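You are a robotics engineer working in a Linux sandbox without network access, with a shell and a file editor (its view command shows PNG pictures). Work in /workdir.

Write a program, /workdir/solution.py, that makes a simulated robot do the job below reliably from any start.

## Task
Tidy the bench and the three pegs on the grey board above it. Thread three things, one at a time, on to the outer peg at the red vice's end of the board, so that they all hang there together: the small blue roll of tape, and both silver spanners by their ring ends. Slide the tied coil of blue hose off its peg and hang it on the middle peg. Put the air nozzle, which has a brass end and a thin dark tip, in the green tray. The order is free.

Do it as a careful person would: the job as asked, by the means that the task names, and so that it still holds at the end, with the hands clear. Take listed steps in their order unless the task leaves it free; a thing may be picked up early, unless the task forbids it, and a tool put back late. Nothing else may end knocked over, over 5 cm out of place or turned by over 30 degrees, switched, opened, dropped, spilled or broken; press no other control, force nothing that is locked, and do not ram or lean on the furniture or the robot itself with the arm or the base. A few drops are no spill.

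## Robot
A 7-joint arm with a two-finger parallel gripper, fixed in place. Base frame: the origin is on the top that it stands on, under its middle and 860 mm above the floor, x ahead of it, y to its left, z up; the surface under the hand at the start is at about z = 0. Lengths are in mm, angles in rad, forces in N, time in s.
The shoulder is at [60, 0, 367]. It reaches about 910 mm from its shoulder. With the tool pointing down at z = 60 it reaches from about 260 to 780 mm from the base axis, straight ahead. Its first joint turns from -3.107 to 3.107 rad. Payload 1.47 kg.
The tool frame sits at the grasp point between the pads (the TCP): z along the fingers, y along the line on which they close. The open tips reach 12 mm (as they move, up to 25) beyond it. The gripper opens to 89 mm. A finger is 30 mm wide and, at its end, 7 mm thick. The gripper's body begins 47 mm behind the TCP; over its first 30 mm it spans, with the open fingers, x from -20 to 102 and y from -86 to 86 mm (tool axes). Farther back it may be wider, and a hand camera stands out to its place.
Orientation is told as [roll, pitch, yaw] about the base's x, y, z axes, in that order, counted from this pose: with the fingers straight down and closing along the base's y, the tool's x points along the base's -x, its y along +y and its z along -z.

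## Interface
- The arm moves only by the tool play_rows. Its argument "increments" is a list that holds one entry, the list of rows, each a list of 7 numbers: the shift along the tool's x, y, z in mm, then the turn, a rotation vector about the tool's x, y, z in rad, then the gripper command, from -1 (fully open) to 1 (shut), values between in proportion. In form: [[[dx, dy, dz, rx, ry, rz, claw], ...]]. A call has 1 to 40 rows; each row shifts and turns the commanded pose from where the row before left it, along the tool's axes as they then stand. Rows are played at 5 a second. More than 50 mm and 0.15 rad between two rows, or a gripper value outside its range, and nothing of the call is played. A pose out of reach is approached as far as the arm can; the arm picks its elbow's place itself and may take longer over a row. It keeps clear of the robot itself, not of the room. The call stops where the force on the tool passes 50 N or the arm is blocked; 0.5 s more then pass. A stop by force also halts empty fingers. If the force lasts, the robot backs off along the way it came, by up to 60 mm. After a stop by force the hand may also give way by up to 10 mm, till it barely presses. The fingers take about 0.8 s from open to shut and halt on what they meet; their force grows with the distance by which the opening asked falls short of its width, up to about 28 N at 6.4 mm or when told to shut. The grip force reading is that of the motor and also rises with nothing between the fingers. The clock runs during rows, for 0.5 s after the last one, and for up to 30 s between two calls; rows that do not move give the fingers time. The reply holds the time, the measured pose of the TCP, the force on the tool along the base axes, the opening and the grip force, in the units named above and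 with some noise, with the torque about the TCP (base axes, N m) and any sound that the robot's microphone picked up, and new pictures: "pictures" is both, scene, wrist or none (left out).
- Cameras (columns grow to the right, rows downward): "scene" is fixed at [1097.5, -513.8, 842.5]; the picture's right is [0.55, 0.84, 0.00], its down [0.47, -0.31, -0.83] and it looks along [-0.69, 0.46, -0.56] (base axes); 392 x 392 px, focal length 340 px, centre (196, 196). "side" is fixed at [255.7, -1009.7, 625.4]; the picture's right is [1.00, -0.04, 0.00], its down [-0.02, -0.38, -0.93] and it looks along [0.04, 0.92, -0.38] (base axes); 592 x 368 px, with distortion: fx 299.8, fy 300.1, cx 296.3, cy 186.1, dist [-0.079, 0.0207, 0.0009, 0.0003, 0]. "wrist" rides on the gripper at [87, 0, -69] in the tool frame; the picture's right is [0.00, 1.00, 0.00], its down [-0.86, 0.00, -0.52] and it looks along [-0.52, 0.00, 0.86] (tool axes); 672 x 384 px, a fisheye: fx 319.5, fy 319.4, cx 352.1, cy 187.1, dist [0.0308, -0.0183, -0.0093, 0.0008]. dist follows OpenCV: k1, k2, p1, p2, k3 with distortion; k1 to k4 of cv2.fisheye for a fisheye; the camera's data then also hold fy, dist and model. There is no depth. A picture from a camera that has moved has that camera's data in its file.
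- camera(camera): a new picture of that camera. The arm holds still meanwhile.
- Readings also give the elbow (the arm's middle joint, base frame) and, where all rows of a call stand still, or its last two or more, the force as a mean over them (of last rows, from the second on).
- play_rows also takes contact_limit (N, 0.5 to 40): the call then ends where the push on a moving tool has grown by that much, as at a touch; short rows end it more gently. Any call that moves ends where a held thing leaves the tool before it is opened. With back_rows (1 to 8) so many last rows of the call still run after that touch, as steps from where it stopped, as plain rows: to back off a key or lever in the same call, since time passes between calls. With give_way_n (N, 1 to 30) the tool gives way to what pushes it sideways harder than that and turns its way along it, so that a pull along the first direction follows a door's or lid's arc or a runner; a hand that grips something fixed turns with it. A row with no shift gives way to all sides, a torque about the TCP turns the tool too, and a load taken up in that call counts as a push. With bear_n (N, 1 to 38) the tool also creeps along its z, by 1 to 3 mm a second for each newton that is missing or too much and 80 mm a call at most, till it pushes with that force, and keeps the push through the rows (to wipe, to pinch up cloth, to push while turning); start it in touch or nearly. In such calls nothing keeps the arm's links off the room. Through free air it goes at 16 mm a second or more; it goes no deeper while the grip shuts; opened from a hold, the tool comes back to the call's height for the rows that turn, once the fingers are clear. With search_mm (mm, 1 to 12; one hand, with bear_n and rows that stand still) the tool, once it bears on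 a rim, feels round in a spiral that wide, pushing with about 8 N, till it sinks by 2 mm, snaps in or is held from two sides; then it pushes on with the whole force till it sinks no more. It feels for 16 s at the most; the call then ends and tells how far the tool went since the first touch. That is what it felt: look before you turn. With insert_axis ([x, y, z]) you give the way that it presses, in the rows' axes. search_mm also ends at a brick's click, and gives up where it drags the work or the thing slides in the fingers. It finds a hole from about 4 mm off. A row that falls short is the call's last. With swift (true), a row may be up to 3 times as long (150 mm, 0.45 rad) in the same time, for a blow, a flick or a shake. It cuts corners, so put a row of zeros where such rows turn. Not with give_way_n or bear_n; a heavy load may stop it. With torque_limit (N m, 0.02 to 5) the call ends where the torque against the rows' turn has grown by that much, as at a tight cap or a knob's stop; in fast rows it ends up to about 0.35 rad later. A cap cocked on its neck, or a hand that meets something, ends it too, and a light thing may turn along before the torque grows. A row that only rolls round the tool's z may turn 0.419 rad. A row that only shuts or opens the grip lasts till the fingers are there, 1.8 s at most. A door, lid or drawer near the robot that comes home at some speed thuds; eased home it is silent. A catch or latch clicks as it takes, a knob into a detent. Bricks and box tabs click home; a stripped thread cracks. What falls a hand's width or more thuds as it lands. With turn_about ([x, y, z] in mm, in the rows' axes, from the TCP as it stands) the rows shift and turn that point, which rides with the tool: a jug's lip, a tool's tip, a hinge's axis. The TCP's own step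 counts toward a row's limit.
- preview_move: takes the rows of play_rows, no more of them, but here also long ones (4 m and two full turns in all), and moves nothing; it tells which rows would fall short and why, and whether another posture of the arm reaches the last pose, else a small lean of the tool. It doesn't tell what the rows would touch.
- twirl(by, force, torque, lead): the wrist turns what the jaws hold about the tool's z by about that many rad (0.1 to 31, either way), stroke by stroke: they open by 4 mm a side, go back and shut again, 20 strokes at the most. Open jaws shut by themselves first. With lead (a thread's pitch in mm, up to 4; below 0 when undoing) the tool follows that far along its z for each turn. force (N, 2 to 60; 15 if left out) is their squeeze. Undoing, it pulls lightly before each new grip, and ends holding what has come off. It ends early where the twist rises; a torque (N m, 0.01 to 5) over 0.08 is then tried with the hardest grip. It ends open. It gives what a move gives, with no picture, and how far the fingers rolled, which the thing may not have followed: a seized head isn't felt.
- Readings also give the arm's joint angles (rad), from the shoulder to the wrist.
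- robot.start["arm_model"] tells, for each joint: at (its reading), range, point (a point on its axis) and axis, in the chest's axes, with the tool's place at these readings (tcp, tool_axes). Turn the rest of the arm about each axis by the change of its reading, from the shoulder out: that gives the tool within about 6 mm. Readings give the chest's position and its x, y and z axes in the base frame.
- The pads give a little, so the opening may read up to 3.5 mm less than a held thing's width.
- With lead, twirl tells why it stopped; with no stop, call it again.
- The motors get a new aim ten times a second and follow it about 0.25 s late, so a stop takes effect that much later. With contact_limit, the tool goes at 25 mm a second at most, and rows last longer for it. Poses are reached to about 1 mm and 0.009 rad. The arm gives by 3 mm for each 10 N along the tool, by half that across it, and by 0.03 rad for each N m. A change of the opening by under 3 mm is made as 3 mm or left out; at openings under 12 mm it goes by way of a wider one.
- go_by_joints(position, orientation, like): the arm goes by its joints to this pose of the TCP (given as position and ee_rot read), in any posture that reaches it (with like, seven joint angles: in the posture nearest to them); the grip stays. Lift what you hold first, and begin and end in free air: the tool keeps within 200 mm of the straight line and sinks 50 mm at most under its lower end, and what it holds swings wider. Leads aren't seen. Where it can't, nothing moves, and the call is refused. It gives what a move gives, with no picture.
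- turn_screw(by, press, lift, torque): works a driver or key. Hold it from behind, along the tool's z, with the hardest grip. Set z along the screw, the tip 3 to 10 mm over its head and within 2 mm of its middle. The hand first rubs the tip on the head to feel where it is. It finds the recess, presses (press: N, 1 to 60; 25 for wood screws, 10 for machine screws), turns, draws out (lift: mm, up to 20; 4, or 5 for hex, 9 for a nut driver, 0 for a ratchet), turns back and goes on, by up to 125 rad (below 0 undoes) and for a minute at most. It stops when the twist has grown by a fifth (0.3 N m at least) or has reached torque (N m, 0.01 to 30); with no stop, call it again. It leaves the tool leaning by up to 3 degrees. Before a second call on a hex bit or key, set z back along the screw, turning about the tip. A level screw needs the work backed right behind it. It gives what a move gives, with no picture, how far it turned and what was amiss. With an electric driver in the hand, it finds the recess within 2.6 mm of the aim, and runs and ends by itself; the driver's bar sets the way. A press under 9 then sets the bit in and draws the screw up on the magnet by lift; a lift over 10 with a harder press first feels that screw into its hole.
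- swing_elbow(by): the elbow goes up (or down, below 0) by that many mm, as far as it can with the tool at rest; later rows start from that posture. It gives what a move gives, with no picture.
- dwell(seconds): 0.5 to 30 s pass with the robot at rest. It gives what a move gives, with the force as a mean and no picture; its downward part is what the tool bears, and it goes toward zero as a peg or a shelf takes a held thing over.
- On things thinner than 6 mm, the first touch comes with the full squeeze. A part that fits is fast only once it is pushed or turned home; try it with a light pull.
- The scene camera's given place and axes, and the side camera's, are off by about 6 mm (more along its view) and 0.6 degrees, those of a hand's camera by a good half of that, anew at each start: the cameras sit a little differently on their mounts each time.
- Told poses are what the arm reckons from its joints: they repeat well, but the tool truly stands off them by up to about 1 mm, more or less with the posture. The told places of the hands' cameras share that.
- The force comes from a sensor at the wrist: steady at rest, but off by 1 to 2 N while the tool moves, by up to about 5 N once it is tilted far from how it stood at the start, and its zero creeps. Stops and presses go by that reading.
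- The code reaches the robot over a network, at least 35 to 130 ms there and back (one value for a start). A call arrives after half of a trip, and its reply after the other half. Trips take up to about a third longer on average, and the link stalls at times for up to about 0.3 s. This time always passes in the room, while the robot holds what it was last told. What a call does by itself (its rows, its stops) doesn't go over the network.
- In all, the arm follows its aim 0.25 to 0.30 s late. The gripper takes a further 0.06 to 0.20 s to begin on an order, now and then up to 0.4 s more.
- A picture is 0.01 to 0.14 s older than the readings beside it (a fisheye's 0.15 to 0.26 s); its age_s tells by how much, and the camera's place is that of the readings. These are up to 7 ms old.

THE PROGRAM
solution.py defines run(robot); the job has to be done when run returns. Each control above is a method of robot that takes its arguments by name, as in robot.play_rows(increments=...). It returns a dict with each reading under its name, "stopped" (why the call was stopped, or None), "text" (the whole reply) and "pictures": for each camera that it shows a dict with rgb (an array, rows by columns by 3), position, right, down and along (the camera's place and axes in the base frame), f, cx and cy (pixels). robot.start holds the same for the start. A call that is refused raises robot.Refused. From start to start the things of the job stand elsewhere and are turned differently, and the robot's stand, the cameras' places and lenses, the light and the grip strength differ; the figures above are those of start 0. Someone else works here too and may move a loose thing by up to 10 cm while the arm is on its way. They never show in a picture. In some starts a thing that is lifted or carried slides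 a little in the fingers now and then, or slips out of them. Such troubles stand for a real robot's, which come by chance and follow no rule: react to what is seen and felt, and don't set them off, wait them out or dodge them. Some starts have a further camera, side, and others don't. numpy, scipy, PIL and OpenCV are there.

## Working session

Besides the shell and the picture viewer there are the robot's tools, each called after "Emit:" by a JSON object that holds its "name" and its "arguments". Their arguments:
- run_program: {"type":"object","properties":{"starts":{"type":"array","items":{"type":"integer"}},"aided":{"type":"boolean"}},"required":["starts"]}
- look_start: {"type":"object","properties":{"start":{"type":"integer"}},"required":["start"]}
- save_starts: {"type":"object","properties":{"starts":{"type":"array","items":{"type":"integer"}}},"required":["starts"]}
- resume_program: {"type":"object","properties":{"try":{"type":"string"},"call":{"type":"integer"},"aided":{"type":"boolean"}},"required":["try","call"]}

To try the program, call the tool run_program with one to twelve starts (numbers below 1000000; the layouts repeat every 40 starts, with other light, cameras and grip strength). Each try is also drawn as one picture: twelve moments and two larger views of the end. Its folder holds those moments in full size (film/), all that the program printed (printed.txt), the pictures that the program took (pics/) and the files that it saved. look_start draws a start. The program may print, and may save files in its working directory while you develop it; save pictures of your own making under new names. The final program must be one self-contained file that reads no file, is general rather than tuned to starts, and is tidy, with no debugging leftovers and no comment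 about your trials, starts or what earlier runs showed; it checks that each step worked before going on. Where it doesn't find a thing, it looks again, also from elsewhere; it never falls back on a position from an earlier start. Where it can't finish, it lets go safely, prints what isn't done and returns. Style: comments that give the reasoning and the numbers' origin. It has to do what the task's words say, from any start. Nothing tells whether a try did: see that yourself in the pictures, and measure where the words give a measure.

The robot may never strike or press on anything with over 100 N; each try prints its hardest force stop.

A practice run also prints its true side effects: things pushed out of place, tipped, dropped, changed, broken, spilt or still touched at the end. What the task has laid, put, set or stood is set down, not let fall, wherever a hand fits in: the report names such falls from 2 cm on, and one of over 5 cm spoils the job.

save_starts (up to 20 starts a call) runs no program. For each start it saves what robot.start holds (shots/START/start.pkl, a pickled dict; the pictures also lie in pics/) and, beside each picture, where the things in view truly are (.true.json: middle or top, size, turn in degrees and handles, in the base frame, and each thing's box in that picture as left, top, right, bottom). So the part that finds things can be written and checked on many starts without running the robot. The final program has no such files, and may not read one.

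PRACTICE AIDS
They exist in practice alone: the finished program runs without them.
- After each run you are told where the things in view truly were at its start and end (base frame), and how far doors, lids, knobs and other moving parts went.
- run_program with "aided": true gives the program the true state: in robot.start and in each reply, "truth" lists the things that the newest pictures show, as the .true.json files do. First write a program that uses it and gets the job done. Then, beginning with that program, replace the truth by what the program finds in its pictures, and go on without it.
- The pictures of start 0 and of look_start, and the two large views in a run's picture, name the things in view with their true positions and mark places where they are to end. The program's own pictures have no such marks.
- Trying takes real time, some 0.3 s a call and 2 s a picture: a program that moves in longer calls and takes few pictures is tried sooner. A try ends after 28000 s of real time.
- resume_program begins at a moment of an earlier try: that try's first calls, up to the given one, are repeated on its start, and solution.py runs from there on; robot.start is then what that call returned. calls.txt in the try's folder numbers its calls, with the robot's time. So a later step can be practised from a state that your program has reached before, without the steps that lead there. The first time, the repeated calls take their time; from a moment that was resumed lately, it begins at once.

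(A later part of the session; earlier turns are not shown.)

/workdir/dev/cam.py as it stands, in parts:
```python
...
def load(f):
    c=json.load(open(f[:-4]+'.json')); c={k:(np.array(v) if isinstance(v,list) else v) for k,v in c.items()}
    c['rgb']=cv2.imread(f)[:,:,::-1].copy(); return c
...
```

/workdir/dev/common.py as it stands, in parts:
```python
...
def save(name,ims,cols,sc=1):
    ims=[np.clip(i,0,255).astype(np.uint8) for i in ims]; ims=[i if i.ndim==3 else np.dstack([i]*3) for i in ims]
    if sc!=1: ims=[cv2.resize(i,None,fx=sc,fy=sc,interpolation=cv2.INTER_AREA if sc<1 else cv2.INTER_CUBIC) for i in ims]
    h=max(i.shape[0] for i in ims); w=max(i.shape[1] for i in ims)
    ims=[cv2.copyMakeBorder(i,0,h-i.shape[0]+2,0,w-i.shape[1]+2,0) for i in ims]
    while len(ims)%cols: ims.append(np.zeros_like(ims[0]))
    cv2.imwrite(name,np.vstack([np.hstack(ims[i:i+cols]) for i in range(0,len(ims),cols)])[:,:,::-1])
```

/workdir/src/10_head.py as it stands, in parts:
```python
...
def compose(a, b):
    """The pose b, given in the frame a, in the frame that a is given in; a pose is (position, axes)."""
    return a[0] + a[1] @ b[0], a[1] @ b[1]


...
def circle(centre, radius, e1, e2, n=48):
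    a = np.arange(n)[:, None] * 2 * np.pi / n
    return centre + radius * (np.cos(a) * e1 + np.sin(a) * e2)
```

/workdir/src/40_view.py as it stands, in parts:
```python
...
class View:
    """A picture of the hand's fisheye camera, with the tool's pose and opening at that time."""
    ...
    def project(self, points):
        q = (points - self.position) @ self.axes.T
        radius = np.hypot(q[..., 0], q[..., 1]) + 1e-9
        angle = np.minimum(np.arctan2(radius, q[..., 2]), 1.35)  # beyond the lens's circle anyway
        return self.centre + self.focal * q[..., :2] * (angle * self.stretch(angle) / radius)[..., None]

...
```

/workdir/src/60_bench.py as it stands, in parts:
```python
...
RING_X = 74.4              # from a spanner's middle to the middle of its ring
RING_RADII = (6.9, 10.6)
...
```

Emit:
{"name": "run_program", "arguments": {"starts": [33], "aided": true}}

```text
start 33: the program ran to its end; ended at 273 s after 116 calls; force stops 0; side effects: none; picture: runs/007_start33/film.png
truly, at the start (base frame, mm): insulating tape middle [375.0, -12.0, 10.0], turned 134.0 degrees; right peg top [470.0, 580.0, 463.0], turned 0.0 degrees; spanner middle [267.0, 57.0, 4.0], turned -98.0 degrees; spanner middle [561.0, 165.0, 4.0], turned 46.0 degrees; tied hose coil middle [150.0, 582.0, 405.0], turned 0.0 degrees; middle peg top [310.0, 580.0, 463.0], turned 0.0 degrees; brass air nozzle middle [512.0, 351.0, 7.0], turned -14.0 degrees; green pass tray middle [572.0, -30.0, 15.0], turned -26.0 degrees
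truly, at the end (base frame, mm): insulating tape middle [375.0, -12.0, 10.0], turned 134.0 degrees; right peg top [470.0, 580.0, 463.0], turned 0.0 degrees; spanner middle [471.0, 599.0, 380.0], turned -52.0 degrees; spanner middle [560.0, 158.0, 4.0], turned 52.0 degrees; tied hose coil middle [309.0, 591.0, 405.0], turned 0.0 degrees; middle peg top [310.0, 580.0, 463.0], turned 0.0 degrees; brass air nozzle middle [576.0, -34.0, 11.0], turned -70.0 degrees; green pass tray middle [572.0, -30.0, 15.0], turned -26.0 degrees; blue rag middle [694.0, 199.0, 3.0], its own corners [[645.0, 140.0, 1.0], [650.0, 139.0, 3.0], [651.0, 141.0, 5.0], [646.0, 144.0, 6.0]], 27% lying open; steel setting disc middle [292.0, 250.0, 5.0], turned 0.0 degrees; gauge plunger middle [340.0, 350.0, 125.0], slid to -0.0 (shut 0.0, open 40.0); vice jaw middle [760.0, 470.0, 70.0], slid to -0.0 (shut 0.0, open 80.0); vice screw bar middle [835.0, 470.0, 46.0], turned to -0.0 degrees (shut 0.0, open 200.0)
truly, parts that move: gauge plunger slides from 0 (shut) to 40 (open) mm: -0 at the start, -0 to -0 on the way, -0 at the end; hand valve lever turns from -20 (shut) to 20 (open) degrees: -20 at the start, -20 to -20 on the way, -20 at the end; vice jaw slides from 0 (shut) to 80 (open) mm: -0 at the start, -0 to -0 on the way, -0 at the end; red air valve lever turns from 90 (shut) to 0 (open) degrees: 0 at the start, 0 to 0 on the way, 0 at the end; test cylinder rod slides from 0 (shut) to 60 (open) mm: 0 at the start, 0 to 0 on the way, 0 at the end; throttle knob turns from -90 (shut) to 90 (open) degrees: 90 at the start, 90 to 90 on the way, 90 at the end; blue release sleeve slides from 0 (shut) to 5 (open) mm: -0 at the start, -0 to -0 on the way, -0 at the end; vice screw bar turns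 from 0 (shut) to 200 (open) degrees: -0 at the start, -0 to -0 on the way, -0 at the end
 grip nozzle w 13.9 moved [ 0.6 -0.1  0. ] [-0.  -0.  -1.4]
 174.8    stop: stopped in row 7: the force on the tool changed by as much as was aske F [ 0.  -0.4  0.6] at [572.6 -30.3  31.2]
 174.8   settle([[572.3 -30.2  29.3]/-69] 0) = 1.90 
 180.5  > hang(spanner 52)
 180.5   > pick(spanner )
 186.4    begin() = Way(0.8 end=[270.   80.4  29.3] z=[ -4. -26. -97.] n=3) 
 187.2    spot(spanner [267.2  59.8   0. ]/82 130) = [264.3  60.1   0. ]/82 
 199.2    spot(spanner [264.3  60.1   0. ]/82 30) = [265.3  58.    0. ]/81 
 205.1     stop: stopped in row 8: the force on the tool changed by as much as was aske F [-0.1 -0.1  0.2] at [268.1  78.1  27.9]
 205.1    settle([[268.4  78.5  29.3]/81] 1.48) = 0.13 
 211.6    grip spanner w 13.3 moved [0. 0. 0.] [0. 0. 0.]
 215.4   pick(spanner ) = True 
 219.6   begin() = Way(0.0 end=[468.6 577.  407.1] z=[  0.  97. -26.] n=6) 
 235.3   stop: stopped in row 5: the force on the tool changed by as much as was aske F [ 0.4 -1.1  0.6] at [469.5 576.8 405.5]
 240.5  > hang(spanner 39)
 240.5   > pick(spanner )
 249.3    begin() = Way(0.0 end=[545.1 151.2  26.2] z=[   0.    0. -100.] n=3) 
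 250.2    spot(spanner [559.1 165.5   0. ]/-134 130) = [560.4 162.5   0. ]/-134 
 262.2    spot(spanner [560.4 162.5   0. ]/-134 30) = [560.8 163.3   0. ]/-134 
 268.3     stop: stopped in row 8: the force on the tool changed by as much as was aske F [-0.4 -0.5  0.6] at [547.3 148.6  24.9]
 268.3    settle([[546.8 148.9  26.2]/-134] 1.50) = 0.17 
 272.9    stop: stopped in row 6: the held thing left the tool; the commanded pose is  F [-0.1 -0.1 -0.1] at [547.3 148.7  70.3]
 272.9   ! pick(spanner ) Failed('stopped in row 6: the held thing left the tool; the commanded pose is now the measured one')
 272.9  ! hang(spanner 39) Failed('stopped in row 6: the held thing left the tool; the commanded pose is now the measured one')
   ~~~~~~~~~^^^^^^^^^^^^^^^^^^^^^^^^^^^^^^^^^^^^^^^^^^^^^^^^^^^^^^^^^^^^^^^^^^^^
  File "solution.py", line 1304, in take
    if not self.pick(shape, usable):
           ~~~~~~~~~^^^^^^^^^^^^^^^
  File "solution.py", line 1392, in g
    try: r=f(*a,**k)
           ~^^^^^^^^
  File "solution.py", line 1271, in pick
    arm.go(way.path[-2:0:-1], step=8, contact_limit=8)
    ~~~~~~^^^^^^^^^^^^^^^^^^^^^^^^^^^^^^^^^^^^^^^^^^^^
  File "solution.py", line 264, in go
    raise Failed(stopped)
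<run_path>.Failed: stopped in row 6: the held thing left the tool; the commanded pose is now the measured one

 272.9  END views 35 cpu 30
```

```bash
cd /workdir; head -32 runs/007_start33/printed.txt | cut -c1-260; cat > dev/v.py <<'EOF'
exec(open('/workdir/dev/common.py').read())
def views(run):
    out=[]
    for d in pickle.load(open(glob.glob(f'/workdir/runs/{run}/views.pkl')[0],'rb')):
        v=View(d['picture'],d['pose'],d['opening'],d['mount'],d['cast']); v.d=d; v.tag=d['tag']; out.append(v)
    return out
def label(im,t):
    im=np.ascontiguousarray(np.clip(im,0,255).astype(np.uint8)); cv2.putText(im,t,(4,16),0,0.55,(255,255,0),1); return im
if __name__=='__main__' and sys.argv[0].endswith('v.py'):
    V=views(sys.argv[1])
    if len(sys.argv)==2: print(' '.join('%d:%s@%.0f'%(i,v.tag.split('/')[-1],v.d['time']) for i,v in enumerate(V)))
    else: save('/workdir/dev/a.png',[label(V[int(i)].rgb*1.2,i+' '+V[int(i)].tag) for i in sys.argv[4:]],int(sys.argv[2]),float(sys.argv[3]))
EOF
python3 dev/v.py 007_start33; python3 dev/v.py 007_start33 3 0.7 10 11 21 23 24 27 28 29 30 31 32 34
```

```text
   0.0  > find_board()
  17.6   pegs [[312.1, 555.9, 455.7], [471.5, 556.0, 456.5]] 90.0 mount [-0.  0.  0.] [-0.0, -0.0, 0.0] [[0.5, 0.5], [0.4, 0.4]]
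  17.6   > measure_peg(2 [ ])
  34.9    pegs [[308.6, 549.9, 460.5], [468.6, 549.7, 460.7]] 89.9 mount [ 4.1 -3.2 -8.2] [0.03, 0.01, 0.29] [[0.5, 0.6, 0.1, 0.2, 0.1, 0.9], [0.3, 0.3, 0.5, 0.5, 0.3, 0.4, 0.5]]
  34.9  > move_coil()
  43.7   look_at_coil([152.8 587.  400.7]) = [[149.2 580.1 406.7] [-0.  1.  0.]] 
  47.0   begin() = Way(0.0 end=[364.  466.1 381. ] z=[ -2. 100.   0.] n=8) 
  72.6   stop: stopped in row 11: the force on the tool changed by as much as was ask F [ 0.  -0.9  1. ] at [360.4 580.8 379.3]
  82.8   look_at_coil([308.7 584.9 406.7]) = [[308.2 588.4 407.3] [-0.  1.  0.]] 
  82.8  > survey()
 119.2  seen {'spanner': ['0.92 [267.2  59.8   0. ]/82', '0.78 [559.1 165.5   0. ]/-134'], 'tape': ['0.87 [374.2 -10.3   0. ]/0'], 'nozzle': ['0.89 [510.7 352.9   0. ]/167'], 'tray': ['0.86 [572.3 -28.2   0. ]/154']}
 119.2  > tidy_nozzle()
 119.2   > pick(nozzle )
 127.0    begin() = Way(0.7 end=[510.7 352.9  26.3] z=[   0.    0. -100.] n=3) 
 127.9    spot(nozzle [510.7 352.9   0. ]/167 130) = [509.8 352.1   0. ]/166 
 139.6    spot(nozzle [509.8 352.1   0. ]/166 30) = [507.5 352.    0. ]/166 
 145.4     stop: stopped in row 8: the force on the tool changed by as much as was aske F [-0.3 -0.4  0.7] at [507.6 352.8  24.7]
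 145.4    settle([[507.5 352.   26.3]/-14] 1.85) = 0.25 
 151.8    grip nozzle w 13.9 moved [-1.1  0.1 -0. ] [0.  0.  1.6]
 155.5   pick(nozzle ) = True 
 157.4   begin() = Way(0.0 end=[572.7 -29.2  29.3] z=[  -0.    0. -100.] n=3) 
 158.3   spot(tray [572.3 -28.2   0. ]/154 130) = [572.8 -30.1   0. ]/153 
 168.5   spot(tray [572.8 -30.1   0. ]/153 30) = [572.2 -29.7   0. ]/153 
 169.6   grip nozzle w 13.9 moved [ 0.6 -0.1  0. ] [-0.  -0.  -1.4]
 174.8    stop: stopped in row 7: the force on the tool changed by as much as was aske F [ 0.  -0.4  0.6] at [572.6 -30.3  31.2]
 174.8   settle([[572.3 -30.2  29.3]/-69] 0) = 1.90 
 180.5  > hang(spanner 52)
 180.5   > pick(spanner )
 186.4    begin() = Way(0.8 end=[270.   80.4  29.3] z=[ -4. -26. -97.] n=3) 
 187.2    spot(spanner [267.2  59.8   0. ]/82 130) = [264.3  60.1   0. ]/82 
 199.2    spot(spanner [264.3  60.1   0. ]/82 30) = [265.3  58.    0. ]/81 
 205.1     stop: stopped in row 8: the force on the tool changed by as much as was aske F [-0.1 -0.1  0.2] at [268.1  78.1  27.9]
0:find_board@1 1:find_board@9 2:find_board@12 3:find_board@14 4:find_board@18 5:measure_peg@22 6:measure_peg@24 7:measure_peg@28 8:measure_peg@32 9:measure_peg@35 10:look_at_coil@41 11:look_at_coil@44 12:move_coil@63 13:look_at_coil@79 14:look_at_coil@83 15:survey@88 16:survey@94 17:survey@101 18:survey@106 19:survey@114 20:survey@119 21:spot@128 22:spot@140 23:pick@152 24:spot@158 25:spot@168 26:tidy_nozzle@170 27:spot@187 28:spot@199 29:pick@212 30:hang@220 31:hang@223 32:hang@240 33:spot@250 34:spot@262
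```

View /workdir/dev/a.png

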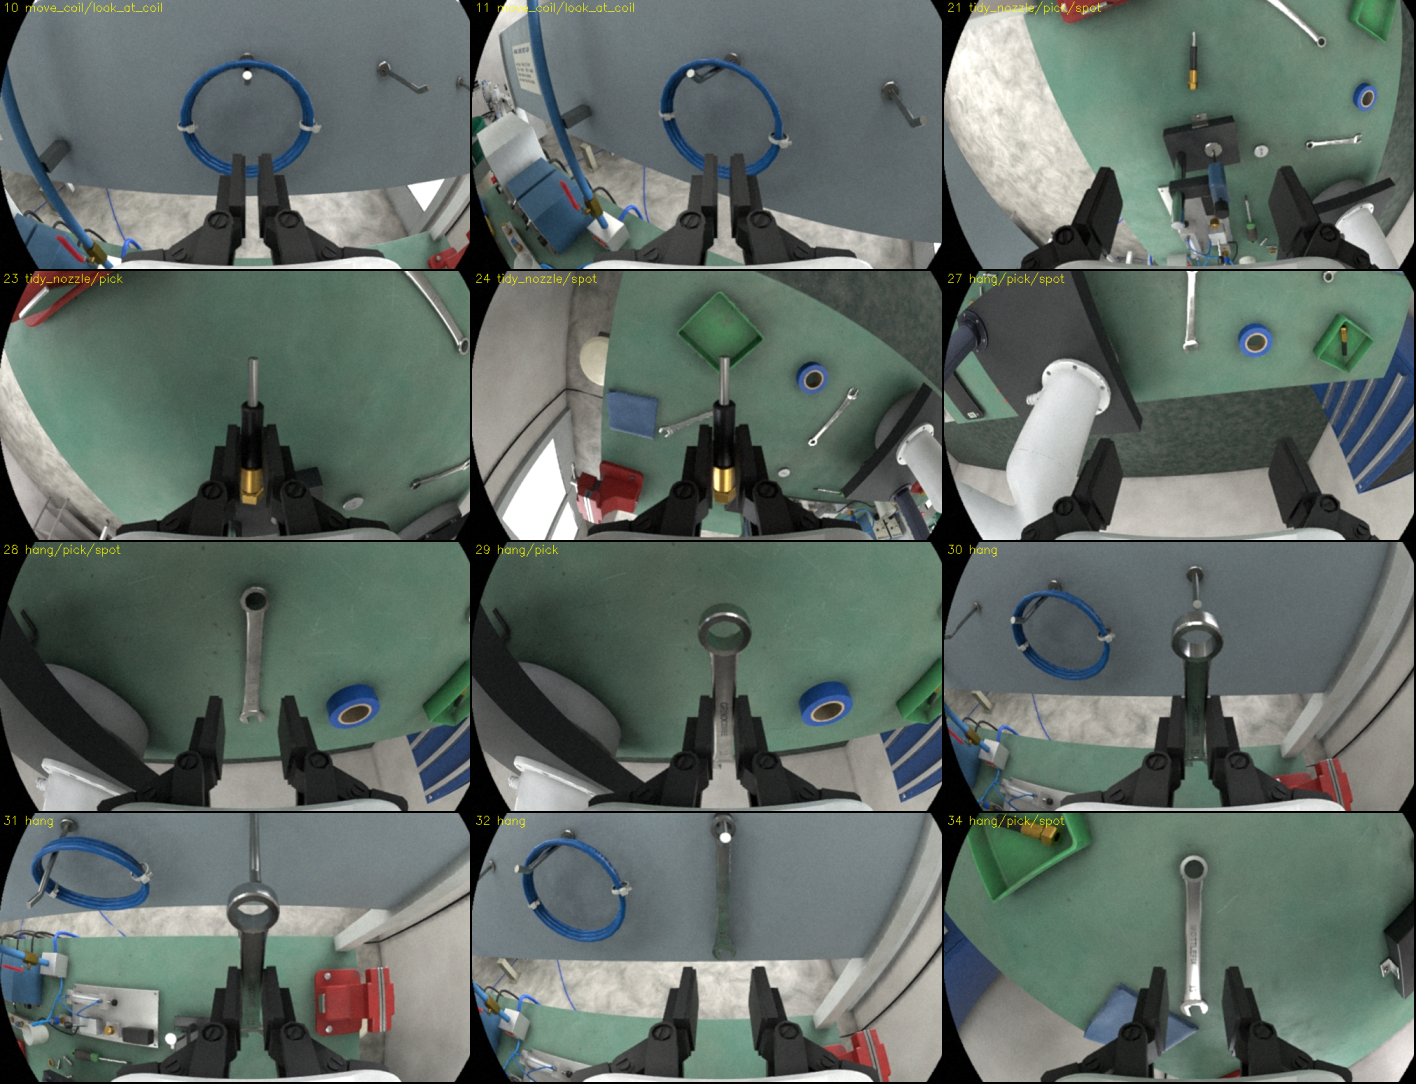

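```bash
cd /workdir; cat > dev/t.py <<'EOF'
exec(open('dev/v.py').read())
V=views('007_start33'); ims=[]
for i in (29,30,31):
    v=V[i]; f=compose(v.pose,v.d['held'])
    for t in v.d['truth']:
        if t['name']=='spanner': print(i,t['centre'],t['yaw'],t['tilt'],'pred',f[0]+4.5*f[1][:,2])
    c=f[0]+RING_X*f[1][:,0]; at=v.project(c+4*f[1][:,2])
    im=cv2.resize(cv2.getRectSubPix(v.picture['rgb'],(112,112),tuple(map(float,at))),None,fx=4,fy=4,interpolation=cv2.INTER_CUBIC)*1.3
    im=np.clip(im,0,255).astype(np.uint8); o=im.copy()
    for z,col in ((9,(255,0,0)),(0,(0,255,255))):
        for r in RING_RADII:
            for p in (v.project(circle(c+z*f[1][:,2],r,f[1][:,0],f[1][:,1],60))-at+56)*4-.5: cv2.circle(o,tuple(np.round(p).astype(int)),1,col,-1)
    ims.append((im,o))
save('dev/a.png',[a for a,b in ims]+[b for a,b in ims],3)
EOF
python3 dev/t.py
```

```text
29 [268.0, 75.0, 72.0] -98.0 1 pred [267.36  75.68  72.81]
29 [561.0, 165.0, 4.0] 46.0 1 pred [267.36  75.68  72.81]
30 [469.0, 477.0, 413.0] 75.0 93 pred [467.74 475.01 416.42]
30 [561.0, 165.0, 4.0] 46.0 1 pred [467.74 475.01 416.42]
31 [470.0, 488.0, 411.0] -88.0 63 pred [468.77 487.42 414.98]
31 [561.0, 165.0, 4.0] 46.0 1 pred [468.77 487.42 414.98]
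```

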